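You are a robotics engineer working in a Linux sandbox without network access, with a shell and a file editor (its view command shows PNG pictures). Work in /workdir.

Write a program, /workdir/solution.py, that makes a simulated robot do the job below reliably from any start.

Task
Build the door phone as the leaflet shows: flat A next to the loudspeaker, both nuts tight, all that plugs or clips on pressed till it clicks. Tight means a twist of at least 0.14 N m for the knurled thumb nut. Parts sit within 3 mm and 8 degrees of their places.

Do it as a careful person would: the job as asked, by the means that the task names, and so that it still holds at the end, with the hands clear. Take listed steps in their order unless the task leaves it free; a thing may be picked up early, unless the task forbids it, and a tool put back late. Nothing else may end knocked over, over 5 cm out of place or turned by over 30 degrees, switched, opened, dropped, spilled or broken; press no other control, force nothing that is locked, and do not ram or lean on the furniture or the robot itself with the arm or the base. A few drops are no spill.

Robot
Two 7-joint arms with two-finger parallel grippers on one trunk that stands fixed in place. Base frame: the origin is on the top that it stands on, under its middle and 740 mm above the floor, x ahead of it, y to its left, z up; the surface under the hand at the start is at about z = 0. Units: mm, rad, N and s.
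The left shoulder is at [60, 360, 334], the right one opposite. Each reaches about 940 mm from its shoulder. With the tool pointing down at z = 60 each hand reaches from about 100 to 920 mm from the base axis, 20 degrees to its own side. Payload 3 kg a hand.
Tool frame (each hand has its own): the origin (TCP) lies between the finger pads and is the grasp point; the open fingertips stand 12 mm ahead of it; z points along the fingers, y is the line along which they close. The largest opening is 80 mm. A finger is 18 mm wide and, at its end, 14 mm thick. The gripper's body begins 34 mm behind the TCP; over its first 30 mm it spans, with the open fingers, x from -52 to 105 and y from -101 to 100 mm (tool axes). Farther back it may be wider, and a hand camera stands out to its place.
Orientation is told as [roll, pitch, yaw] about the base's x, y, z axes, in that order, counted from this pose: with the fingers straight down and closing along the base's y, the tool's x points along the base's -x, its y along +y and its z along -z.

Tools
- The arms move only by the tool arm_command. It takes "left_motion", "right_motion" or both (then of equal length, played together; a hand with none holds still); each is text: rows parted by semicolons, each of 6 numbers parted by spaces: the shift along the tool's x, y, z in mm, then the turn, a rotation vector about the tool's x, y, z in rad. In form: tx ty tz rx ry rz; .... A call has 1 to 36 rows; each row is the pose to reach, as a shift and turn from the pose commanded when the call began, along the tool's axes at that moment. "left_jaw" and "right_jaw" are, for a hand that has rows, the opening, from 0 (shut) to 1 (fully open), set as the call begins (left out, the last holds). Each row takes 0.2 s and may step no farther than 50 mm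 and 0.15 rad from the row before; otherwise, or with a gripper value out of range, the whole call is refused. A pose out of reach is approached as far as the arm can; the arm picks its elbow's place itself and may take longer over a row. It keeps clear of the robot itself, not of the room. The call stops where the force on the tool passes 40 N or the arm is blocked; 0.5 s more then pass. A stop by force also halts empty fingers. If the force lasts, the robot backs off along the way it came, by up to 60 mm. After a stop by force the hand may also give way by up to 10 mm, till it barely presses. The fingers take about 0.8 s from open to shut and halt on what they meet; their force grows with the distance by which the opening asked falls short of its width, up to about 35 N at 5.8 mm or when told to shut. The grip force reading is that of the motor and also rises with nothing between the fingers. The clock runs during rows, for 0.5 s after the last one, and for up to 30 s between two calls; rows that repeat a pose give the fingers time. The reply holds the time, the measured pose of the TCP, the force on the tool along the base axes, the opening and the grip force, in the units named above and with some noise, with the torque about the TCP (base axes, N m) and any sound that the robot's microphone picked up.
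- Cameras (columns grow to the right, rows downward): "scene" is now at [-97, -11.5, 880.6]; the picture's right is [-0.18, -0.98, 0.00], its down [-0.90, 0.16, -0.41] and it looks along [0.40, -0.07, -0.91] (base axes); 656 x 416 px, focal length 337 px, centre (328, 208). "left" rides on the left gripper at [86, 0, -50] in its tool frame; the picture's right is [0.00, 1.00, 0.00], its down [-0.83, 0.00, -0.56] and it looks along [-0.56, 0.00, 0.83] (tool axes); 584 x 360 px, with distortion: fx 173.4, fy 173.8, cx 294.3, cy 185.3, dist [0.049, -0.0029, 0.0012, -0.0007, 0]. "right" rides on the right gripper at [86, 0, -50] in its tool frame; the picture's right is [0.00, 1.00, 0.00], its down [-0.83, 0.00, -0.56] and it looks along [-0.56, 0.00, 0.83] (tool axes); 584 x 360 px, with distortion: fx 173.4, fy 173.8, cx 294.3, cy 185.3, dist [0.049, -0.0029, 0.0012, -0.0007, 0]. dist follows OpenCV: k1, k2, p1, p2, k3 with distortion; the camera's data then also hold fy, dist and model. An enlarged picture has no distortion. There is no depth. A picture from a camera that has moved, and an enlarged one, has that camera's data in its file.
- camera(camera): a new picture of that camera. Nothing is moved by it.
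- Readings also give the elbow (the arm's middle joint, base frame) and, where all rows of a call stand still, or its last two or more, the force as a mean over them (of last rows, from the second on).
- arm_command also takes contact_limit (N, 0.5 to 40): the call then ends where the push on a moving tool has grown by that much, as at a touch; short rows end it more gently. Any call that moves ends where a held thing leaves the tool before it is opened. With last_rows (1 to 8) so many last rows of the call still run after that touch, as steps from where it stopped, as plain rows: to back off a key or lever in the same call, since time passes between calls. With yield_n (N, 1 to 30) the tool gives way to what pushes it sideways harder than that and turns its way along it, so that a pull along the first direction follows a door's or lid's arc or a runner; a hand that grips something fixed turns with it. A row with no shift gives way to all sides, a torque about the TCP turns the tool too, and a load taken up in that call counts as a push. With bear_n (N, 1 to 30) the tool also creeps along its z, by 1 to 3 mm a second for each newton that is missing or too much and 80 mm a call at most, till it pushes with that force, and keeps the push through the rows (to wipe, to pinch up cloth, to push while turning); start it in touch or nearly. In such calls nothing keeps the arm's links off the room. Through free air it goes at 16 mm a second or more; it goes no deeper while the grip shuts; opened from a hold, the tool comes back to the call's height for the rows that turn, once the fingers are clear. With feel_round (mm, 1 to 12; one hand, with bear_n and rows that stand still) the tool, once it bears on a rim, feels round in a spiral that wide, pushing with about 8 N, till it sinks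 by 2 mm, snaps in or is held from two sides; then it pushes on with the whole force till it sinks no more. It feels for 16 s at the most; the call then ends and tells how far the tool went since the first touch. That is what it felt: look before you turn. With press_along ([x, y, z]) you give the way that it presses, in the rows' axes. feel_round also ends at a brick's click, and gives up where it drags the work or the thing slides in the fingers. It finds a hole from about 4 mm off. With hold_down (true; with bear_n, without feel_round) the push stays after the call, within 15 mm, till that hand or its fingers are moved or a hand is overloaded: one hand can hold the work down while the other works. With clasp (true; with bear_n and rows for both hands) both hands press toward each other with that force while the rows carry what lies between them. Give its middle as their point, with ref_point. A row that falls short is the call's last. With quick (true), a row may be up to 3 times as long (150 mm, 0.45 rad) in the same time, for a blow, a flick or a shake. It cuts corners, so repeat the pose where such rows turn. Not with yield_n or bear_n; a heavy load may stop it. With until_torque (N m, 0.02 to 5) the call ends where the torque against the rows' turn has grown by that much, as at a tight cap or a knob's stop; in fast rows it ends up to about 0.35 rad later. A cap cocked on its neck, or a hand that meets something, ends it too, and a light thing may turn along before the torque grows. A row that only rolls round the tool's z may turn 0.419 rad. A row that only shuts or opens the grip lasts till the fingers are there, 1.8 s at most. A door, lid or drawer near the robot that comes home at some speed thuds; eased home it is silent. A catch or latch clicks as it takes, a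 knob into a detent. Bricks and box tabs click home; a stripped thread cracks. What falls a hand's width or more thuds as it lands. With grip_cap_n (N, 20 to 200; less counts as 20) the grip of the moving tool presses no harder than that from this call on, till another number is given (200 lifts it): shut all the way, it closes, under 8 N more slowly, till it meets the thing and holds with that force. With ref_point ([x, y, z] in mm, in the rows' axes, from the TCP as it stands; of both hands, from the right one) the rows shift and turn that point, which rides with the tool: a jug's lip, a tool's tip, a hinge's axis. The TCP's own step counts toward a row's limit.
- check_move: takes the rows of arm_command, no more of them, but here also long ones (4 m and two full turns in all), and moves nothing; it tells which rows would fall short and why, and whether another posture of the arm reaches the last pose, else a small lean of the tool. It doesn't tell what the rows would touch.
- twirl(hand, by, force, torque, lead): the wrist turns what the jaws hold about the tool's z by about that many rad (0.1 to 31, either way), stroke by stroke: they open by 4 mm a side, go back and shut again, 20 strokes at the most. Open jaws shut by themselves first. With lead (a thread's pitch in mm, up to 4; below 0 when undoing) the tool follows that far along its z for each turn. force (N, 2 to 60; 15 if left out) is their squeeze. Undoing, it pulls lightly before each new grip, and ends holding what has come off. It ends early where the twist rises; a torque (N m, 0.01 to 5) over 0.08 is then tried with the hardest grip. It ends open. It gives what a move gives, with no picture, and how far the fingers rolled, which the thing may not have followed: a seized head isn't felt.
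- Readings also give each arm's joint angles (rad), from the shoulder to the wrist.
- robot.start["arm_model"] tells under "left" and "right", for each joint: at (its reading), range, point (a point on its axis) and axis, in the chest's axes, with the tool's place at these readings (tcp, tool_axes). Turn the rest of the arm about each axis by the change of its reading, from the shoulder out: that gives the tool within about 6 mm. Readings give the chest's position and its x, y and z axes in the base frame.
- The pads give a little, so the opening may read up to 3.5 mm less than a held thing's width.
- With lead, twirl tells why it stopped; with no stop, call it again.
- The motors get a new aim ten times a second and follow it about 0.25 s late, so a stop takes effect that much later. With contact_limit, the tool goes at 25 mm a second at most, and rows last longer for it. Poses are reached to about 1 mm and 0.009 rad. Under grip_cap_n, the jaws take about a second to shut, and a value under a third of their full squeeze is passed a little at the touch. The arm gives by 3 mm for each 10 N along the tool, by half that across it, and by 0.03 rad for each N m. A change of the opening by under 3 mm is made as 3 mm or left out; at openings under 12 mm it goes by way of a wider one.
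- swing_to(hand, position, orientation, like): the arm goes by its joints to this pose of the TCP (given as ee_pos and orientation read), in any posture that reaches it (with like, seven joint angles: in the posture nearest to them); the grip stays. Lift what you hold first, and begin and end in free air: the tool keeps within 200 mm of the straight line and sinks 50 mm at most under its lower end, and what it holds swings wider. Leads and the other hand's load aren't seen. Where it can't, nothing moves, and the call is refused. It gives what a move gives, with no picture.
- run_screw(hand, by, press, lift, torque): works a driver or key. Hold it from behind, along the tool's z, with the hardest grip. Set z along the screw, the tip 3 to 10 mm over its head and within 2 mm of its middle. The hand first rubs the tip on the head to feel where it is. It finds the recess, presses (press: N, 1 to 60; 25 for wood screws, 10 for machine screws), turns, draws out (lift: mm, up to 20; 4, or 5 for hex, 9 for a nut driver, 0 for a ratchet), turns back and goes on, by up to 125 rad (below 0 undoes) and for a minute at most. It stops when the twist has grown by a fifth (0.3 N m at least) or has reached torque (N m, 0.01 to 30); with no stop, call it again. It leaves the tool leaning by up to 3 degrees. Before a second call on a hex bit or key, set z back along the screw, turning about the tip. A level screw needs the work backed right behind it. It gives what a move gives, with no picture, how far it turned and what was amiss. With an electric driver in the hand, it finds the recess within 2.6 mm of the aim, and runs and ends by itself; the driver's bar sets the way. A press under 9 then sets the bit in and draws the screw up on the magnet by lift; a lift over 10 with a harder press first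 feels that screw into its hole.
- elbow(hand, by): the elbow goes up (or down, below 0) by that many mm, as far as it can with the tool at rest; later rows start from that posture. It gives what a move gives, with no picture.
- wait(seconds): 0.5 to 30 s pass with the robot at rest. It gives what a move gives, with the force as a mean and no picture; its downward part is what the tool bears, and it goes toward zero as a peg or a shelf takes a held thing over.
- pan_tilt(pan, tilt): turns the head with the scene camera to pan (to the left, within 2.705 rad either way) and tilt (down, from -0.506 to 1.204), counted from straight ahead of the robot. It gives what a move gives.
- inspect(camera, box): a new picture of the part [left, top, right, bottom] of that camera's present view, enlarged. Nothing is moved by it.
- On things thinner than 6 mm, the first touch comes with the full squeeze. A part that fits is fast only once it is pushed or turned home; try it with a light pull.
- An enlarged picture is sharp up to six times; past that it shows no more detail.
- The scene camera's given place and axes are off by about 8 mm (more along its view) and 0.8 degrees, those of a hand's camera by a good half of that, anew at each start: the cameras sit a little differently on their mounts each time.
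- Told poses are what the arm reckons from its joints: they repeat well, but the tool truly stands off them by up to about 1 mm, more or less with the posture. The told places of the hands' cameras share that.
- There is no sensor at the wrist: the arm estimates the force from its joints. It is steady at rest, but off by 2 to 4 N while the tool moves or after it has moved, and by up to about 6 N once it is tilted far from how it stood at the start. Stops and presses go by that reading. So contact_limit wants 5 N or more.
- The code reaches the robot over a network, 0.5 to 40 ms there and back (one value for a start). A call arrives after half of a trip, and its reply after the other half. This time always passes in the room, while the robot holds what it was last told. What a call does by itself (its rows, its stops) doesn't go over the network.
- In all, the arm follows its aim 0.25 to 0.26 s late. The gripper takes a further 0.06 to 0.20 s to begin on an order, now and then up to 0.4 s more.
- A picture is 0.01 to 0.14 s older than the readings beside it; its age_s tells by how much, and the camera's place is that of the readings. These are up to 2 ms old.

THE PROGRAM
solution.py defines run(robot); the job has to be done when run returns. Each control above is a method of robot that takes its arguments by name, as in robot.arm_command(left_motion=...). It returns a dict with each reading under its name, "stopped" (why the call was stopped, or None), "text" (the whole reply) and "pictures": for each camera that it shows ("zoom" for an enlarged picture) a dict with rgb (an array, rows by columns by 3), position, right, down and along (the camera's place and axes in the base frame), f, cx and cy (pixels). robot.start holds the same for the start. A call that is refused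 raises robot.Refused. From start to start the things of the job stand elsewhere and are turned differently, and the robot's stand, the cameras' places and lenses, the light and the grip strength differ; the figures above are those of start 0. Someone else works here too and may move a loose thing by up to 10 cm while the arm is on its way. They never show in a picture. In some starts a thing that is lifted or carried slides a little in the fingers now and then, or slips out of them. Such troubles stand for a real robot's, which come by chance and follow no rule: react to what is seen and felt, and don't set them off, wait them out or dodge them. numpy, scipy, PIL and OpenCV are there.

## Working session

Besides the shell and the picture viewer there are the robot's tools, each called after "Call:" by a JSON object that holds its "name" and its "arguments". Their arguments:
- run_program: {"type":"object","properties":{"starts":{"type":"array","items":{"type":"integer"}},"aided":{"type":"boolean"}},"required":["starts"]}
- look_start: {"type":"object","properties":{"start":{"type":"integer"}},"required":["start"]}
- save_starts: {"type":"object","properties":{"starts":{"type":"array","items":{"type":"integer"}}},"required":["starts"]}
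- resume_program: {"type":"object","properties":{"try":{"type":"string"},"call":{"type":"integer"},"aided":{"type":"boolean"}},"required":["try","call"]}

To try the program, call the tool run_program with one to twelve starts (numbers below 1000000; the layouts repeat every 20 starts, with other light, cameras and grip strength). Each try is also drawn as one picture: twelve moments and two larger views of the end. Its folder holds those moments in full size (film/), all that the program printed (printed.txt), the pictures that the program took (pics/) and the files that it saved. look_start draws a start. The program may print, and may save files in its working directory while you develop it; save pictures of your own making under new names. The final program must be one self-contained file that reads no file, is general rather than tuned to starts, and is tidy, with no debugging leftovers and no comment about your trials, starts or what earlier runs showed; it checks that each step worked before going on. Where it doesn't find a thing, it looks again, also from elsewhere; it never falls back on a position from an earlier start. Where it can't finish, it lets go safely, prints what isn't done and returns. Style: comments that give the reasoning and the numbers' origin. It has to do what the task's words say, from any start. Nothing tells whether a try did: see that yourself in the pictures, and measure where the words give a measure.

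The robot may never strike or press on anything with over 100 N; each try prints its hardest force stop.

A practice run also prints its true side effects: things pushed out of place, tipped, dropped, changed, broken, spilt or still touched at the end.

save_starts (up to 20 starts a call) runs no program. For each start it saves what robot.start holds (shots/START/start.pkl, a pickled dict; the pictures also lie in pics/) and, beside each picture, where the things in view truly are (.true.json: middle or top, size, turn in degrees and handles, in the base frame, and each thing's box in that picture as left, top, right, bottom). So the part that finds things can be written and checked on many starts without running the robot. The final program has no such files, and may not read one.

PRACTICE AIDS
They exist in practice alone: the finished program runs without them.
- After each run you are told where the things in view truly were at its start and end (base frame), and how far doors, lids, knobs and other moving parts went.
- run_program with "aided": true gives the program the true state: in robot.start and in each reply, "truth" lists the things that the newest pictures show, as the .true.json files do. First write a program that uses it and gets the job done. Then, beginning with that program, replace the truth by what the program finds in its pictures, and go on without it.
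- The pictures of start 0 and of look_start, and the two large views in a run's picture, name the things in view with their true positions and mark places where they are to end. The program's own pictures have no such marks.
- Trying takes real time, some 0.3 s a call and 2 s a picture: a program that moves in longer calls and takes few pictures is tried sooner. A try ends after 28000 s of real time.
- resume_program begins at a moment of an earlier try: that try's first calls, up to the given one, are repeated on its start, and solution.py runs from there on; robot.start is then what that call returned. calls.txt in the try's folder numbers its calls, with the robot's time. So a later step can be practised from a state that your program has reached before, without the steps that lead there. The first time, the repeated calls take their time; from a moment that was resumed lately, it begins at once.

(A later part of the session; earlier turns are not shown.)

```bash
cd /workdir; grep -n "late\|PLAN\|DROP" runs/049_start1*/log.txt | cut -c1-200; grep -n "DROP name plate B" -B22 -A30 runs/049_start140/log.txt | cut -c1-230
```

```text
runs/049_start138/log.txt:1:late name plate C
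runs/049_start138/log.txt:2:   0    0 PLAN drops {'cover9': 4}
runs/049_start138/log.txt:58: 180  266 == take name plate A (605s)
runs/049_start138/log.txt:64: 199  295 == seat_part name plate A (636s)
runs/049_start138/log.txt:73: 217  314 == take name plate B (671s)
runs/049_start138/log.txt:78: 230  335 == seat_part name plate B (693s)
runs/049_start138/log.txt:154: 405  570 == take name plate C (1041s)
runs/049_start138/log.txt:159: 419  589 == seat_part name plate C (1066s)
runs/049_start139/log.txt:1:late name plate C
runs/049_start139/log.txt:2:   0    0 PLAN drops {'name plate C8': 1}
runs/049_start139/log.txt:50: 154  230 == take name plate A (513s)
runs/049_start139/log.txt:55: 167  250 == seat_part name plate A (538s)
runs/049_start139/log.txt:65: 186  271 == take name plate B (576s)
runs/049_start139/log.txt:71: 202  293 == seat_part name plate B (603s)
runs/049_start139/log.txt:144: 360  500 == take name plate C (911s)
runs/049_start139/log.txt:149: 373  521 == seat_part name plate C (938s)
runs/049_start139/log.txt:150: 373  521 DROP name plate C [413. -78.  98.]
runs/049_start139/log.txt:151:name plate C: the name plate C slipped out of the fingers
runs/049_start139/log.txt:153: 378  527 == take name plate C (945s)
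runs/049_start139/log.txt:156:name plate C: the name plate C isn't where it seemed to be
runs/049_start139/log.txt:158: 386  538 == take name plate C (961s)
runs/049_start139/log.txt:163: 398  557 == seat_part name plate C (983s)
runs/049_start140/log.txt:1:late name plate B
runs/049_start140/log.txt:2:   0    0 PLAN drops {'name plate A3': 4, 'name plate B8': 2, 'rain hood13': 4}
runs/049_start140/log.txt:51: 152  232 == take name plate A (570s)
runs/049_start140/log.txt:56: 166  254 == seat_part name plate A (595s)
runs/049_start140/log.txt:57: 169  259 DROP name plate A [299. -60.  81.]
runs/049_start140/log.txt:58:name plate A: the name plate A slipped out of the fingers
runs/049_start140/log.txt:60: 175  267 == take name plate A (609s)
runs/049_start140/log.txt:67: 196  306 == hand_over name plate A (655s)
runs/049_start140/log.txt:72: 211  327 == seat_part name plate A (685s)
runs/049_start140/log.txt:82: 230  350 == take name plate C (724s)
runs/049_start140/log.txt:87: 244  364 == seat_part name plate C (741s)
runs/049_start140/log.txt:175: 444  648 == take name plate B (1147s)
runs/049_start140/log.txt:186: 473  689 == seat_part name plate B (1195s)
runs/049_start140/log.txt:187: 474  690 DROP name plate B [ 348. -473.  150.]
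runs/049_start140/log.txt:189:name plate B: the name plate B slipped out of the fingers
runs/049_start140/log.txt:191: 495  708 survey: missing ['name plate B'] low []
runs/049_start140/log.txt:193: 513  727 survey: missing ['name plate B'] low []
runs/049_start140/log.txt:194:name plate B: the name plate B can't be found
runs/049_start140/log.txt:196: 528  735 survey: missing ['name plate B'] low []
runs/049_start140/log.txt:198: 546  758 survey: missing ['name plate B'] low []
runs/049_start140/log.txt:199:name plate B: the name plate B can't be found
runs/049_start140/log.txt:201: 562  768 survey: missing ['name plate B'] low []
runs/049_start140/log.txt:203: 580  792 survey: missing ['name plate B'] low []
runs/049_start140/log.txt:204:name plate B: the name plate B can't be found
runs/049_start140/log.txt:206: 596  801 survey: missing ['name plate B'] low []
runs/049_start140/log.txt:208: 614  824 survey: missing ['name plate B'] low []
runs/049_start140/log.txt:209:name plate B: the name plate B can't be found
runs/049_start140/log.txt:211: 630  835 survey: missing ['name plate B'] low []
runs/049_start140/log.txt:213: 648  856 survey: missing ['name plate B'] low []
runs/049_start140/log.txt:214:name plate B: the name plate B can't be found
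runs/049_start140/log.txt:216: 664  865 survey: missing ['name plate B'] low []
runs/049_start140/log.txt:218: 682  888 survey: missing ['name plate B'] low []
runs/049_start140/log.txt:219:name plate B: the name plate B can't be found
runs/049_start140/log.txt:221: 698  898 survey: missing ['name plate B'] low []
runs/049_start140/log.txt:223: 716  920 survey: missing ['name plate B'] low []
runs/049_start140/log.txt:224:name plate B: the name plate B can't be found
runs/049_start140/log.txt:226: 732  930 survey: missing ['name plate B'] low []
runs/049_start140/log.txt:228: 750  953 survey: missing ['name plate B'] low []
runs/049_start140/log.txt:229:name plate B: the name plate B can't be found
runs/049_start140/log.txt:231: 766  962 survey: missing ['name plate B'] low []
runs/049_start140/log.txt:233: 784  983 survey: missing ['name plate B'] low []
runs/049_start140/log.txt:234:name plate B: the name plate B can't be found
runs/049_start140/log.txt:236: 800  993 survey: missing ['name plate B'] low []
runs/049_start140/log.txt:238: 818 1016 survey: missing ['name plate B'] low []
runs/049_start140/log.txt:239:name plate B: the name plate B can't be found
runs/049_start140/log.txt:241: 834 1027 survey: missing ['name plate B'] low []
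runs/049_start140/log.txt:243: 852 1064 survey: missing ['name plate B'] low []
runs/049_start140/log.txt:244:name plate B: the name plate B can't be found
runs/049_start140/log.txt:246: 868 1074 survey: missing ['name plate B'] low []
runs/049_start140/log.txt:248: 886 1098 survey: missing ['name plate B'] low []
runs/049_start140/log.txt:249:name plate B: the name plate B can't be found
runs/049_start140/log.txt:251: 902 1108 survey: missing ['name plate B'] low []
runs/049_start140/log.txt:253: 920 1133 survey: missing ['name plate B'] low []
runs/049_start140/log.txt:254:name plate B: the name plate B can't be found
runs/049_start140/log.txt:256: 936 1144 survey: missing ['name plate B'] low []
runs/049_start140/log.txt:258: 954 1168 survey: missing ['name plate B'] low []
runs/049_start140/log.txt:259:name plate B: the name plate B can't be found
runs/049_start140/log.txt:261: 970 1177 survey: missing ['name plate B'] low []
runs/049_start140/log.txt:263: 988 1200 survey: missing ['name plate B'] low []
runs/049_start140/log.txt:264:name plate B: the name plate B can't be found
runs/049_start140/log.txt:266:1004 1210 survey: missing ['name plate B'] low []
runs/049_start140/log.txt:268:1022 1235 survey: missing ['name plate B'] low []
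runs/049_start140/log.txt:269:name plate B: the name plate B can't be found
runs/049_start140/log.txt:271:1038 1247 survey: missing ['name plate B'] low []
runs/049_start140/log.txt:273:1056 1272 survey: missing ['name plate B'] low []
runs/049_start140/log.txt:274:name plate B: the name plate B can't be found
runs/049_start140/log.txt:276:1072 1281 survey: missing ['name plate B'] low []
runs/049_start140/log.txt:278:1090 1305 survey: missing ['name plate B'] low []
runs/049_start140/log.txt:279:name plate B: the name plate B can't be found
runs/049_start140/log.txt:281:1106 1315 survey: missing ['name plate B'] low []
runs/049_start140/log.txt:283:1124 1339 survey: missing ['name plate B'] low []
runs/049_start140/log.txt:284:name plate B: the name plate B can't be found
runs/049_start140/log.txt:285:Stopped: gave up on the name plate B.
runs/049_start140/log.txt:286:Not built in: name plate B, cover, thumb nut, thumb nut, lens bezel, rain hood.
runs/049_start141/log.txt:1:late name plate B
runs/049_start141/log.txt:2:   0    0 PLAN drops {'name plate B8': 1, 'lens bezel12': 5}
runs/049_start141/log.txt:57: 172  260 == take name plate A (597s)
runs/049_start141/log.txt:63: 190  288 == seat_part name plate A (629s)
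runs/049_start141/log.txt:73: 208  308 == take name plate C (668s)
runs/049_start141/log.txt:78: 222  327 == seat_part name plate C (687s)
runs/049_start141/log.txt:87:name plate C: the name plate C doesn't sit right
runs/049_start141/log.txt:88: 237  344 == take name plate C (713s)
runs/049_start141/log.txt:96: 258  368 == seat_part name plate C (740s)
runs/049_start141/log.txt:176: 439  608 == take name plate B (1083s)
runs/049_start141/log.txt:181: 452  631 == seat_part name plate B (1108s)
runs/049_start141/log.txt:182: 452  631 DROP name plate B [ 419. -317.   87.]
runs/049_start141/log.txt:183:name plate B: the name plate B slipped out of the fingers
runs/049_start141/log.txt:185: 457  638 == take name plate B (1114s)
runs/049_start141/log.txt:190: 469  659 == seat_part name plate B (1135s)
runs/049_start141/log.txt:261: 624 1247 DROP lens bezel [340. 172.  96.]
runs/049_start142/log.txt:1:late name plate C
runs/049_start142/log.txt:2:   0    0 PLAN drops {'name plate C8': 3, 'lens bezel12': 1}
runs/049_start142/log.txt:51: 153  223 == take name plate A (520s)
runs/049_start142/log.txt:58: 172  248 == seat_part name plate A (550s)
runs/049_start142/log.txt:68: 190  268 == take name plate B (589s)
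runs/049_start142/log.txt:73: 203  291 == set_down name plate B (618s)
runs/049_start142/log.txt:74: 211  306 == take name plate B (639s)
runs/049_start142/log.txt:79: 224  322 == seat_part name plate B (658s)
runs/049_start142/log.txt:158: 398  548 == take name plate C (997s)
runs/049_start142/log.txt:163: 410  566 == seat_part name plate C (1019s)
runs/049_start142/log.txt:164: 412  569 DROP name plate C [ 311. -176.  150.]
runs/049_start142/log.txt:166:name plate C: the name plate C slipped out of the fingers
runs/049_start142/log.txt:168: 418  578 == take name plate C (1031s)
runs/049_start142/log.txt:170:name plate C: the name plate C isn't where it seemed to be
runs/049_start142/log.txt:172: 426  624 == take name plate C (1100s)
runs/049_start142/log.txt:178:name plate C: the name plate C looks different each time
runs/049_start142/log.txt:179: 439  641 == take name plate C (1120s)
runs/049_start142/log.txt:185: 454  658 == set_down name plate C (1143s)
runs/049_start142/log.txt:187: 461  673 == take name plate C (1161s)
runs/049_start142/log.txt:194: 485  732 == hand_over name plate C (1243s)
runs/049_start142/log.txt:199: 501  752 == seat_part name plate C (1271s)
runs/049_start142/log.txt:266: 644 1244 DROP lens bezel [ 277. -542.   70.]
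runs/049_start143/log.txt:1:late name plate C
runs/049_start143/log.txt:2:   0    0 PLAN drops {'cover9': 2, 'lens bezel12': 3}
runs/049_start143/log.txt:51: 150  216 == take name plate A (508s)
runs/049_start143/log.txt:56: 163  236 == seat_part name plate A (532s)
runs/049_start143/log.txt:65: 180  254 == take name plate B (568s)
runs/049_start143/log.txt:71:name plate B: the left hand didn't get to [ 241. -409.  150.]
runs/049_start143/log.txt:72: 188  264 == take name plate B (578s)
runs/049_start143/log.txt:77:name plate B: the left hand didn't get to [ 224. -393.  115.]
runs/049_start143/log.txt:78: 192  267 == take name plate B (582s)
runs/049_start143/log.txt:84: 208  288 == seat_part name plate B (607s)
runs/049_start143/log.txt:171: 406  581 == take name plate C (1036s)
runs/049_start143/log.txt:176: 421  603 == seat_part name plate C (1061s)
runs/049_start143/log.txt:193: 456  645 DROP cover [273. -46. 108.]
runs/049_start143/log.txt:257: 600 1243 DROP lens bezel [ 342. -231.  170.]
runs/049_start144/log.txt:1:late name plate B
runs/049_start144/log.txt:2:   0    0 PLAN drops {}
runs/049_start144/log.txt:61: 175  249 == take name plate A (582s)
runs/049_start144/log.txt:66: 189  266 == seat_part name plate A (603s)
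runs/049_start144/log.txt:76: 206  289 == take name plate C (644s)
runs/049_start144/log.txt:81: 220  307 == seat_part name plate C (668s)
runs/049_start144/log.txt:167: 408  558 == take name plate B (1028s)
runs/049_start144/log.txt:172: 422  578 == seat_part name plate B (1051s)
runs/049_start145/log.txt:1:late name plate B
runs/049_start145/log.txt:2:   0    0 PLAN drops {'bell push6': 9}
runs/049_start145/log.txt:60: 174  253 == take name plate A (556s)
runs/049_start145/log.txt:65: 186  269 == hand_over name plate A (575s)
runs/049_start145/log.txt:70: 200  287 == seat_part name plate A (603s)
runs/049_start145/log.txt:79: 217  308 == take name plate C (642s)
runs/049_start145/log.txt:84: 230  327 == seat_part name plate C (667s)
runs/049_start145/log.txt:132: 342  474 DROP bell push [378.  50. 169.]
runs/049_start145/log.txt:193: 483  670 == take name plate B (1139s)
runs/049_start145/log.txt:198: 495  690 == seat_part name plate B (1163s)
165- 428  630 hold 0.80 change [-0.42  0.26 -0.83  0.   -0.    0.  ] err[ 0.6  0.4 -0.2] tilt 0/3
166- 429  630 chassis [290.67 -69.63   8.69] change [-0.47  0.12 -0.24] 0.87/625
167- 433  634 hold 0.82 change [ 0.2  -0.29  0.05  0.   -0.   -0.  ] err[ 0.3  0.4 -0.2] tilt 0/3
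168- 433  634 chassis [290.67 -69.71   8.75] change [ 0.08 -0.    0.06] 0.89/415
169- 436  638 > arm_c l [270.7 -60.   53. ] F [-1.2  0.9 -0.5] stopped in row 4 (left hand): TOUCH, as far along as the tool got
170- 440  644 > arm_c l [271.3 -60.2  51.2] F [-3.   7.4 22.1] heard: snap
171- 440  644 pressed 33.0 F [-2.6  7.7 23.1] left -0.7
172- 441  645 inserted True [ 0.68 -0.72 -0.69] miss [0.1 0.3] [-0.1 -0.2] [0.4 1.1] [ 0.1 -0.5]
173- 444  648 chassis [290.67 -70.12   8.99] change [0.41 0.   0.24] 0.86/599
174- 444  648 SITS True 0.70 [-0.28 -0.25  1.1 ] err[-0.4  0.3  1.1] tilt 1/0
175- 444  648 == take name plate B (1147s)
176- 447  661 REFUSED swing l [ 247. -414.  150.] [ 0.94  1.14  0.74  0.96 -0.66  1.17 -2.04] 
177- 449  662 REFUSED swing l [ 247. -414.  150.] [ 0.94  1.14  0.74  0.96 -0.66  1.17 -2.04] 
178- 450  662 REFUSED swing l [ 267. -378.  167.] [ 0.94  0.93  0.56  1.22 -0.55  1.08 -1.6 ] 
179- 453  666 REFUSED swing l [ 247. -414.  150.] [ 0.94  1.14  0.74  0.96 -0.66  1.17 -2.04] 
180- 454  666 REFUSED swing l [ 247. -414.  150.] [ 0.94  1.14  0.74  0.96 -0.66  1.17 -2.04] 
181- 459  670 look l True True 0.71 [ 242.5 -423.9   21.5] moved 0.3 err[-0.5  0.1 -0.5] tilt 0/0 yaw -114/-115
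182- 464  680 look r True True 0.76 [ 242.6 -423.8   21.6] moved 0.2 err[-0.4  0.2 -0.4] tilt 0/0 yaw -114/-115
183- 466  681 look r False True 0.74 [ 242.6 -423.8   21.6] moved 0.1 err[-0.4  0.2 -0.4] tilt 0/0 yaw -114/-115
184- 470  687 gripped r w13.3/14 open +12.0 lean 44/44 [ 0.   16.41 28.16]
185- 473  689 hold 0.99 change [0.17 0.04 0.33 0.   0.   0.01] err[-0.8  0.6  0.3] tilt 0/0 yaw -114/-115
186- 473  689 == seat_part name plate B (1195s)
187: 474  690 DROP name plate B [ 348. -473.  150.]
188- 475  692 > arm_c r [ 348.  -473.   149.5] F [-2.2 -0.3  1.4] heard: thud
189-name plate B: the name plate B slipped out of the fingers
190- 477  697 == hunt  (1202s)
191- 495  708 survey: missing ['name plate B'] low []
192- 495  708 == look_into_phone  (1217s)
193- 513  727 survey: missing ['name plate B'] low []
194-name plate B: the name plate B can't be found
195- 513  727 == hunt  (1238s)
196- 528  735 survey: missing ['name plate B'] low []
197- 528  735 == look_into_phone  (1251s)
198- 546  758 survey: missing ['name plate B'] low []
199-name plate B: the name plate B can't be found
200- 546  758 == hunt  (1275s)
201- 562  768 survey: missing ['name plate B'] low []
202- 562  768 == look_into_phone  (1289s)
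203- 580  792 survey: missing ['name plate B'] low []
204-name plate B: the name plate B can't be found
205- 580  792 == hunt  (1314s)
206- 596  801 survey: missing ['name plate B'] low []
207- 596  801 == look_into_phone  (1328s)
208- 614  824 survey: missing ['name plate B'] low []
209-name plate B: the name plate B can't be found
210- 614  824 == hunt  (1351s)
211- 630  835 survey: missing ['name plate B'] low []
212- 630  835 == look_into_phone  (1366s)
213- 648  856 survey: missing ['name plate B'] low []
214-name plate B: the name plate B can't be found
215- 648  856 == hunt  (1388s)
216- 664  865 survey: missing ['name plate B'] low []
217- 664  865 == look_into_phone  (1401s)
```

```bash
cd /workdir && grep -n "doesn't sit" -B25 -A14 runs/049_start141/log.txt | cut -c1-260; echo; grep -n -i "force on the tool pass\|stopped in row" runs/049_start141/log.txt | grep -v TOUCH | cut -c1-300; echo ======; grep -n "didn't get to" -B10 -A6 runs/049_start143/log.txt | cut -c1-300
```

```text
62- 190  288 hold 0.87 change [ 0.34  0.37  0.06  0.01  0.   -0.  ] err[ 0.2  1.2 -0.5] tilt 0/0 yaw -28/-28
63- 190  288 == seat_part name plate A (629s)
64- 195  294 hold 0.87 change [-0.32  0.14  0.24 -0.   -0.    0.  ] err[ 0.2  0.4 -0.1] tilt 0/1 yaw -89/-90
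65- 196  294 chassis [339.94  80.66   8.92] change [ 0.01  0.07 -0.39] 0.93/460
66- 199  297 hold 0.85 change [-0.44  0.06 -0.5   0.   -0.   -0.  ] err[ 0.2  0.8 -0.6] tilt 0/1 yaw -90/-90
67- 199  297 chassis [340.06  80.95   8.29] change [-0.29  0.12 -0.63] 0.92/359
68- 202  301 > arm_c l [348.3  88.4  45.2] F [ 1.3 -2.   3.2] stopped in row 4 (left hand): TOUCH, as far along as the tool got
69- 204  304 pressed 12.0 F [-3.   1.8 11.2] left 0.1
70- 205  305 inserted True [-0.1  -0.5   0.09] miss [-0.8 -0.2] [ 0.5 -0.3] [0.3 0.7] [-0.2 -0.4]
71- 208  308 chassis [340.    80.76   8.59] change [ 0.19 -0.06  0.3 ] 0.92/703
72- 208  308 SITS True 0.82 [ 0.74 -0.29  0.12] err[-0.3  0.3 -0.8] tilt 1/0 yaw -90/-90
73- 208  308 == take name plate C (668s)
74- 213  317 look r True True 0.61 [454.6 -81.8  21.3] moved 1.1 err[-0.4  1.2 -0.7] tilt 0/0 yaw 126/127
75- 215  319 look r False True 0.64 [454.3 -81.5  21. ] moved 0.5 err[-0.7  1.5 -1. ] tilt 0/0 yaw 127/127
76- 219  325 gripped r w25.2/26 open +12.0 lean 0/0 [-8.    0.   22.25]
77- 222  327 hold 0.83 change [-0.46 -0.42  0.12  0.01  0.   -0.  ] err[-0.6  1.4 -0.6] tilt 0/0 yaw 126/127
78- 222  327 == seat_part name plate C (687s)
79- 226  332 hold 0.66 change [-0.85 -0.05 -1.24  0.    0.    0.  ] err[-1.1  0.4 -2.2] tilt 0/1 yaw -89/-90
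80- 227  332 chassis [339.72  80.67   9.04] change [ 0.09 -0.28  0.45] 0.89/402
81- 230  336 hold 0.64 change [-10.74   0.76  -6.07   0.01   0.53  -0.01] err[ -0.6   4.4 -10.2] tilt 30/1 yaw -90/-90
82- 230  336 chassis [340.01  80.75   8.97] change [-0.09  0.28 -0.07] 0.68/324
83- 234  342 pressed 12.0 F [-1.5  1.9  0.6] left -3.5
84- 234  342 inserted True [-0.34  0.19 -3.48] miss [0.  0.2] [0.8 0.6] [-0.1 -0.1] [-0.1  0.3]
85- 237  344 chassis [339.8   80.41   8.89] change [ 0.34 -0.21 -0.08] 0.87/430
86- 237  344 SITS False 0.54 [ 0.8  -0.36  1.31] err[-0.4 -3.1 -1.4] tilt 5/28 yaw -90/-91
87:name plate C: the name plate C doesn't sit right
88- 237  344 == take name plate C (713s)
89- 242  352 look l True True 0.64 [349.5  32.4  40.1] moved 10.0 err[0.5 4.4 5.1] tilt 8/28 yaw -90/-91
90- 244  354 look l False True 0.64 [351.5  36.4  43.2] moved 5.4 err[2.5 8.4 8.2] tilt 17/28 yaw -90/-91
91- 246  356 look l False True 0.65 [350.4  32.6  39.1] moved 5.7 err[1.4 4.6 4.1] tilt 28/28 yaw -89/-91
92- 249  358 look l False True 0.79 [349.6  30.   35.7] moved 4.4 err[0.6 2.  0.7] tilt 26/28 yaw -89/-91
93- 251  359 look l False True 0.85 [349.4  29.3  35.1] moved 0.9 err[0.4 1.3 0.1] tilt 25/28 yaw -89/-91
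94- 255  366 gripped l w25.2/26 open +12.0 lean 10/14 [ 2.51  0.   25.37]
95- 258  368 hold 0.87 change [ 2.02  0.42 -1.29 -0.02 -0.04  0.01] err[ 0.   0.1 -0.7] tilt 27/28 yaw -89/-90
96- 258  368 == seat_part name plate C (740s)
97- 262  372 hold 0.85 change [-0.37 -0.33  0.11  0.    0.    0.  ] err[ 0.6  0.5 -1.2] tilt 0/0 yaw -89/-90
98- 263  372 chassis [340.54  81.     8.52] change [-0.59  0.75 -0.36] 0.92/586
99- 266  375 hold 0.84 change [ 0.07  0.05  0.52 -0.    0.    0.  ] err[-0.1  1.  -0.2] tilt 0/1 yaw -89/-90
100- 266  375 chassis [340.57  80.9    8.95] change [0.1  0.02 0.43] 0.92/432
101- 269  379 > arm_c l [348.9  22.7  46.4] F [ 0.6 -2.   2.9] stopped in row 4 (left hand): TOUCH, as far along as the tool got

292: 692 1344 > arm_c l [340.5 202.3  64.8] F [-0.8 -0.2  4.4] stopped in row 4 (left hand): the force on the tool passed its limit at 47 N (the readings are from after the stop); the commanded pose is now the measured one
======
61- 176  250 pressed 12.0 F [-0.5  1.6 11.1] left 0.1
62- 177  252 inserted True [ 0.5  -0.62  0.13] miss [-0.6 -0.6] [-0.3 -0. ] [0.  0.6] [ 0.3 -0.2]
63- 180  254 chassis [289.9  -70.3    8.68] change [-0.34  0.25  0.28] 0.91/688
64- 180  254 SITS True 0.80 [-0.09  0.07  0.08] err[ 0.1 -0.1 -0.8] tilt 0/0 yaw -90/-90
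65- 180  254 == take name plate B (568s)
66- 183  260 REFUSED swing l [ 241. -409.  150.] [ 0.92  1.26  0.99  0.86 -0.95  1.37 -1.71] 
67- 185  261 REFUSED swing l [ 241. -409.  150.] [ 0.92  1.26  0.99  0.86 -0.95  1.37 -1.71] 
68- 186  261 REFUSED swing l [ 241. -409.  150.] [ 0.92  1.26  0.99  0.86 -0.95  1.37 -1.71] 
69- 187  263 > arm_c l [ 250.2 -397.3  158.3] F [-1.5 -0.3 -0.2] left hand out of reach, approached as far as the arm can: row 3 (row 3: the arm would meet the other arm; short by 17.0 mm and 0.07 rad)
70- 188  264 > arm_c l [ 250.3 -397.3  158.5] F [-1.3 -0.2 -0.4] left hand out of reach, approached as far as the arm can: row 1 (row 1: the arm would meet the other arm; short by 17.0 mm and 0.07 rad)
71:name plate B: the left hand didn't get to [ 241. -409.  150.]
72- 188  264 == take name plate B (578s)
73- 189  264 REFUSED swing l [ 252. -411.  150.] [ 1.13  1.12  0.43  0.83 -0.4   1.25 -1.87] 
74- 190  264 REFUSED swing l [ 224. -393.  115.] [ 0.95  1.26  0.89  0.89 -0.87  1.38 -1.72] 
75- 191  266 > arm_c l [ 250.2 -397.3  158.4] F [-1.2 -0.2 -0.3] left hand out of reach, approached as far as the arm can: row 1 (row 1: the arm would meet the other arm; short by 26.0 mm and 0.052 rad)
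76- 192  267 > arm_c l [ 250.2 -397.3  158.4] F [-1.3 -0.2 -0.2] left hand out of reach, approached as far as the arm can: row 1 (row 1: the arm would meet the other arm; short by 25.0 mm and 0.052 rad)
77:name plate B: the left hand didn't get to [ 224. -393.  115.]
78- 192  267 == take name plate B (582s)
79- 196  275 look l True True 0.77 [ 248.4 -409.4   21.3] moved 0.9 err[-2.6 -0.4 -0.7] tilt 0/0 yaw -11/-11
80- 198  278 look l False True 0.71 [ 250.8 -410.6   22.2] moved 2.9 err[-0.2 -1.6  0.2] tilt 0/0 yaw -11/-11
81- 201  280 look l False True 0.71 [ 249.5 -409.9   21.5] moved 1.7 err[-1.5 -0.9 -0.5] tilt 0/0 yaw -11/-11
82- 205  286 gripped l w25.2/26 open +9.0 lean 16/14 [-2.9   0.   28.37]
83- 208  288 hold 0.79 change [ 1.13 -0.51  0.7  -0.   -0.    0.01] err[-1.1 -0.8 -0.4] tilt 5/5 yaw -9/-9
```

```bash
cd /workdir && cat src/j_look.py; sed -n 280,300p runs/049_start141/log.txt | cut -c1-260
```

```text
# ---------------------------------------------------------------------------
# Close looks: at a part that lies, at a part in the hand, and at the chassis
# ---------------------------------------------------------------------------

PRINT_GRAIN = 0.2  # mm a pixel in the picture of a plate's lettering


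@functools.lru_cache(maxsize=None)
def inked_word():
    """The word FLAT where it stands on a plate's top of 22 x 6 mm."""
    ink = np.zeros((round(6 / PRINT_GRAIN), round(22 / PRINT_GRAIN)), np.uint8)
    for stroke in np.round(16 * ((LETTERING.reshape(-1, 2, 2) + [11, 3]) / PRINT_GRAIN - 0.5)).astype(np.int32):
        cv2.polylines(ink, [stroke], False, 255, 2, cv2.LINE_AA, 4)
    return cv2.GaussianBlur(np.float32(ink), (0, 0), 1.3)


def legibility(frame, view):
    """How well a plate's top reads as FLAT in that frame, and with the plate turned end for end."""
    top = place(frame, [0, 0, 25])
    if view.scale(top) * frame[:3, 2] @ unit(view.eye - top) < 1.2:
        return np.zeros(2)
    along, up = np.meshgrid(*(np.arange(PRINT_GRAIN / 2 - half, half, PRINT_GRAIN) for half in (11.6, 4)))
    patch = view.sample(view.project(place(frame, np.stack([-up, along, 25 + 0 * up], -1))))
    # The print is light on the dark plates and dark on the yellow one.
    level = patch.mean(-1)
    ink = np.abs(level - np.median(level))
    return np.array([cv2.matchTemplate(ink, np.ascontiguousarray(inked_word()[::way, ::way]),
                                       cv2.TM_CCOEFF_NORMED).max() for way in (1, -1)])


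def bore_shade(frame, view, end):
    """The brightness in the middle of a nut's end, as a share of that round it."""
    x, y = np.meshgrid(*[np.arange(-7, 7.1, 0.25)] * 2)
    level = view.sample(view.project(place(frame, np.stack([x, y, end + 0 * x], -1)))).mean(-1)
    level, radius = cv2.GaussianBlur(level, (0, 0), 3), np.hypot(x, y)
    return (level[radius < 2.5].min() + 5) / (np.percentile(level[(radius > 4.5) & (radius < 7)], 25) + 5)


def righted(kind, frame, view):
    """The frame, turned end for end if a name plate's lettering or a nut's bore says so."""
    if kind in PLATES:
        straight, turned = legibility(frame, view)
        if turned > max(straight + 0.08, 0.4):
            return frame @ pose(axes=about(2, np.pi))
    elif kind is NUT:
        facing = frame[:3, 2] @ unit(view.eye - place(frame, kind.shape.middle))
        # Only the foot has a bore. It reads about 0.3, and the plain top 0.85 and more.
        if abs(facing) > 0.35 and (bore_shade(frame, view, 15 * (facing > 0)) < 0.7) == (facing > 0):
            return frame @ pose(15 * EZ, about(0, np.pi))
    return frame


def refitted(scene, part, view):
    """The part fitted anew from where it was last seen."""
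    view.explain(view.screens)
    starts = part.frame, sharpened(part.kind.shape, view, part.frame)
    return max((settled(scene, part.kind, start, view, scene.neighbours(part)) for start in starts),
               key=lambda fitted: fitted.score)


def fitted_in_phone(scene, kind, frame, view):
    """A part that stands in the phone, fitted by those of its edges that the phone doesn't hide."""
    phone = [(assembly(scene.seated), scene.chassis)] * (kind is not COVER)
    fit = fit_edges(kind.shape, frame, view, leeway(frame, np.eye(3), [1.5] * 3, [0.05] * 3), screens=phone)
    return Part(kind, righted(kind, fit.frame, view), fit.found - 0.1)


def look_at(rig, hand, part, afresh):
    """Bring a lying part's frame up to date; tells whether it is still about there.

    Afresh, all its attitudes are tried again, and its neighbours are measured too.
    """
    scene, kind = rig.scene, part.kind
    view = rig.view(hand, part.middle, min(kind.shape.radius + (30 if afresh else 15), 130))
    others = [other for other in scene.loose if other is not part]
    options, in_phone = [refitted(scene, part, view)], scene.over_phone(part.middle)
    if afresh or options[0].score < part.score - 0.15:
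        options += search(scene, [view], [kind], part.middle, (0, 0), others, anywhere=in_phone)
    if in_phone:
        # It may have dropped straight into its seat.
        seats = [scene.seat_frame(seat) for other, seat in steps_left(scene.seated) if other is kind]
        options += [fitted_in_phone(scene, kind, frame, view) for frame in [part.frame, *seats]
                    if np.linalg.norm((frame - part.frame)[:2, 3]) < 15]
    best = max(options, key=lambda option: option.score)
    if kind is COVER and best.score < CERTAIN:
        # Its long sides and its row of windows fit fairly well anywhere along them, even end for end.
        rivals = [settled(scene, kind, best.frame @ pose(x * EX, about(2, yaw)), view)
                  for x in range(-110, 111, 5) for yaw in (0, np.pi)]
        best = max([best, *rivals], key=lambda option: option.score)
    if best.score < LIKELY:
        return False
    part.frame, part.score = spun_toward(kind, righted(kind, best.frame, view), part.frame[:3, 0]), best.score
    for other in others:
        if afresh and showing([view], other.middle, 5):
            again = refitted(scene, other, view)
            other.frame = again.frame if again.score > 0.55 else other.frame
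    return True


def fits_between_pads(shape, guess, tool, view):
    """Fits of a held part that may have slid or turned in the plane of the pads."""
    middle = place(guess, shape.middle)
    sight = unit(np.cross(tool[:3, 1], np.cross(middle - view.eye, tool[:3, 1])))
    frames = [shifted(turned_about(guess, tool[:3, 3], angle * tool[:3, 1]), depth * sight)
              for angle in np.arange(-6, 7) * min(0.08, 3 / shape.radius) for depth in range(-12, 13, 3)]
    # Across the pads it can be off only by what the camera is.
    shifts = [along * np.cross(sight, tool[:3, 1]) + across * tool[:3, 1]
              for along in np.arange(-12, 12.1, 0.5) for across in (0, -0.7, 0.7, -1.4, 1.4)]
    starts = [guess] + [frame for _, frame in best_placings(shape, view, frames, np.array(shifts), 3, 0.4)]
    fits = [fit_edges(shape, start, view, leeway(start, tool[:3, :3], [2, 0.5, 2], [0.015, 0.1, 0.015]))
            for start in starts]
    unturned = leeway(guess, tool[:3, :3], [1, 0.5, 1], [0.01, 0.002, 0.01])
    return fits + [fit_edges(shape, guess, view, unturned, reaches) for reaches in ((2.5, 1.2, 0.7), (0.9, 0.7))]


def measure_hold(rig, view):
    """Fit the held part to a picture of its own hand's camera."""
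    part = rig.held
    shape, tool = part.kind.shape, rig.tool(part.hand)
    expected = tool @ inverse(part.hold)

    def merit(fit):
        """Mostly it hasn't moved, and a small turn or a shift along the sight shows only faintly."""
        step = step_between(expected, fit.frame)
        return fit.found - min(0.015 * np.linalg.norm(step[:3]), 0.05) - min(3 * np.linalg.norm(step[3:]), 0.04)

    view.explain(view.screens)
    fit = max(fits_between_pads(shape, expected, tool, view), key=merit)
    # The pads square a part, unless they have it by a shallow edge; then it may hang up to 10 degrees askew.
    for roll in (0.09, -0.09, 0.045, -0.045, 0.135, -0.135, 0.18, -0.18):
        if fit.found < 0.65:
            askew = turned_about(expected, place(tool, 8 * EZ), roll * tool[:3, 0])
            rival = max(fits_between_pads(shape, askew, tool, view), key=merit)
            fit = rival if rival.found > fit.found + 0.08 else fit
    if fit.found < 0.4:
        raise Trouble(f"the {part.kind.name} doesn't sit in the fingers as it should")
    part.frame, part.score = righted(part.kind, fit.frame, view), fit.found
    part.hold = inverse(part.frame) @ tool
    view.screens.append((shape, part.frame))


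def look_in_hand(rig):
    part = rig.held
    middle = place(rig.tool(part.hand) @ inverse(part.hold), part.kind.shape.middle)
    measure_hold(rig, rig.view(part.hand, middle, part.kind.shape.radius + 12))


def measure_chassis(rig, view):
    """Bring the chassis' frame up to date: its board lies loose, and each posture of an arm errs differently."""
    scene = rig.scene
    view.explain(view.screens)
    # The wider the search, the more millimetres of edge it takes to rule out a chance match.
    for reach, least in ((4, 50), (25, 120), (110, 200)):
        fit = track(assembly(scene.seated), levelled(scene.chassis), view, reach, 1.5)
        if fit.found > 0.5 and fit.length > least:
            scene.chassis = fit.frame
            return
    raise Trouble("the chassis isn't where it was")


def watch(rig, point, distance):
    """Bring a camera over a place; returns the hand, which is the one that gets there most easily."""
    room, options = Blocks(rig.scene.blocks()), []
    for hand, yaw, angle, (tip, roll) in itertools.product(
            HANDS, np.arange(-2, 3) * np.pi / 4, (0.3, 0.6), ((0, 0), *itertools.product((0.4, 0.8), (0, 0.4, -0.4)))):
        tool = aimed(rig, hand, point, distance, turn(EY * tip) @ turn(EX * roll) @ turn(EZ * yaw) @ DOWN, angle)
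        sight = point - place(tool, rig.camera_mount(hand)[:3, 3])
        far = np.linalg.norm(rig.tool(hand)[:3, 3] - tool[:3, 3]) / 500
        if room.gap(placed_balls(tool, np.vstack([GRIPPER_BODY, FINGER_BEADS]))) > 20:
            options.append((2 * angle_between(sight, -EZ) + 0.2 * abs(yaw) + far + 9 * (tool[2, 3] < 90), hand, tool))
    cost, best = cheapest(np.array([option[0] for option in options]),
                          lambda k: (rig.posture(*options[k][1:], room)[0], options[k][1:]))
    if cost == np.inf:
        raise Trouble(f"neither camera gets a view of {point.round()}")
    rig.travel(*best)
    return best[0]
 665 1303 SITS True 0.74 [0.87 0.2  1.33] err[-0.8  1.   0.4] tilt 1/0
 665 1303 == take rain hood (2395s)
 669 1313 look l True True 0.54 [524.1 364.1  33.4] moved 1.9 err[-0.9  1.1  0.4] tilt 8/9 yaw -89/-90
 671 1316 look l False True 0.65 [524.5 362.9  32.3] moved 1.7 err[-0.5 -0.1 -0.7] tilt 9/9 yaw -90/-90
 674 1322 gripped l w64.2/65 open +12.0 lean 9/0 [-11.     0.    54.25]
 677 1323 hold 0.83 change [ 0.03  0.74  0.26 -0.   -0.01 -0.01] err[-0.4  0.1 -0.5] tilt 9/10 yaw -90/-90
 677 1323 == seat_part rain hood (2420s)
 681 1329 hold 0.82 change [ 0.23 -0.1   0.19 -0.    0.    0.  ] err[-0.2  0.2 -0.2] tilt 0/0 yaw -89/-90
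 682 1329 chassis [340.46  82.16   8.22] change [ 0.74  0.62 -0.01] 0.81/168
 686 1334 hold 0.82 change [-0.34 -0.02  0.28  0.   -0.   -0.  ] err[-0.5  0.4  0.1] tilt 0/0 yaw -90/-90
 686 1334 chassis [340.24  82.23   7.99] change [-0.07 -0.22 -0.22] 0.91/477
 689 1340 > arm_c l [340.  202.4  66.6] F [-0.3  0.6 -2.4] heard: snap / stopped in row 11 (left hand): TOUCH, as far along as the tool got
 692 1344 > arm_c l [340.5 202.3  64.8] F [-0.8 -0.2  4.4] stopped in row 4 (left hand): the force on the tool passed its limit at 47 N (the readings are from after the stop); the commanded pose is now the measured one
 692 1344 pressed 33.0 F [-1.6  2.1  3.2] left -1.0
 693 1345 inserted True [ 0.34 -0.2  -0.95] miss [-0.3 -0.1] [-0.5  0.2] [-0.1  0.4] [-0.1 -0.1]
 696 1349 chassis [340.05  82.59   7.92] change [-0.36 -0.19 -0.08] 0.99/337
 696 1349 SITS True 0.70 [-0.23 -0.04  0.03] err[-0.6  1.5 -1.1] tilt 0/0 yaw -90/-90
The door phone is built.
 698 1354 end (2476s) cpu 186s 514MB
```

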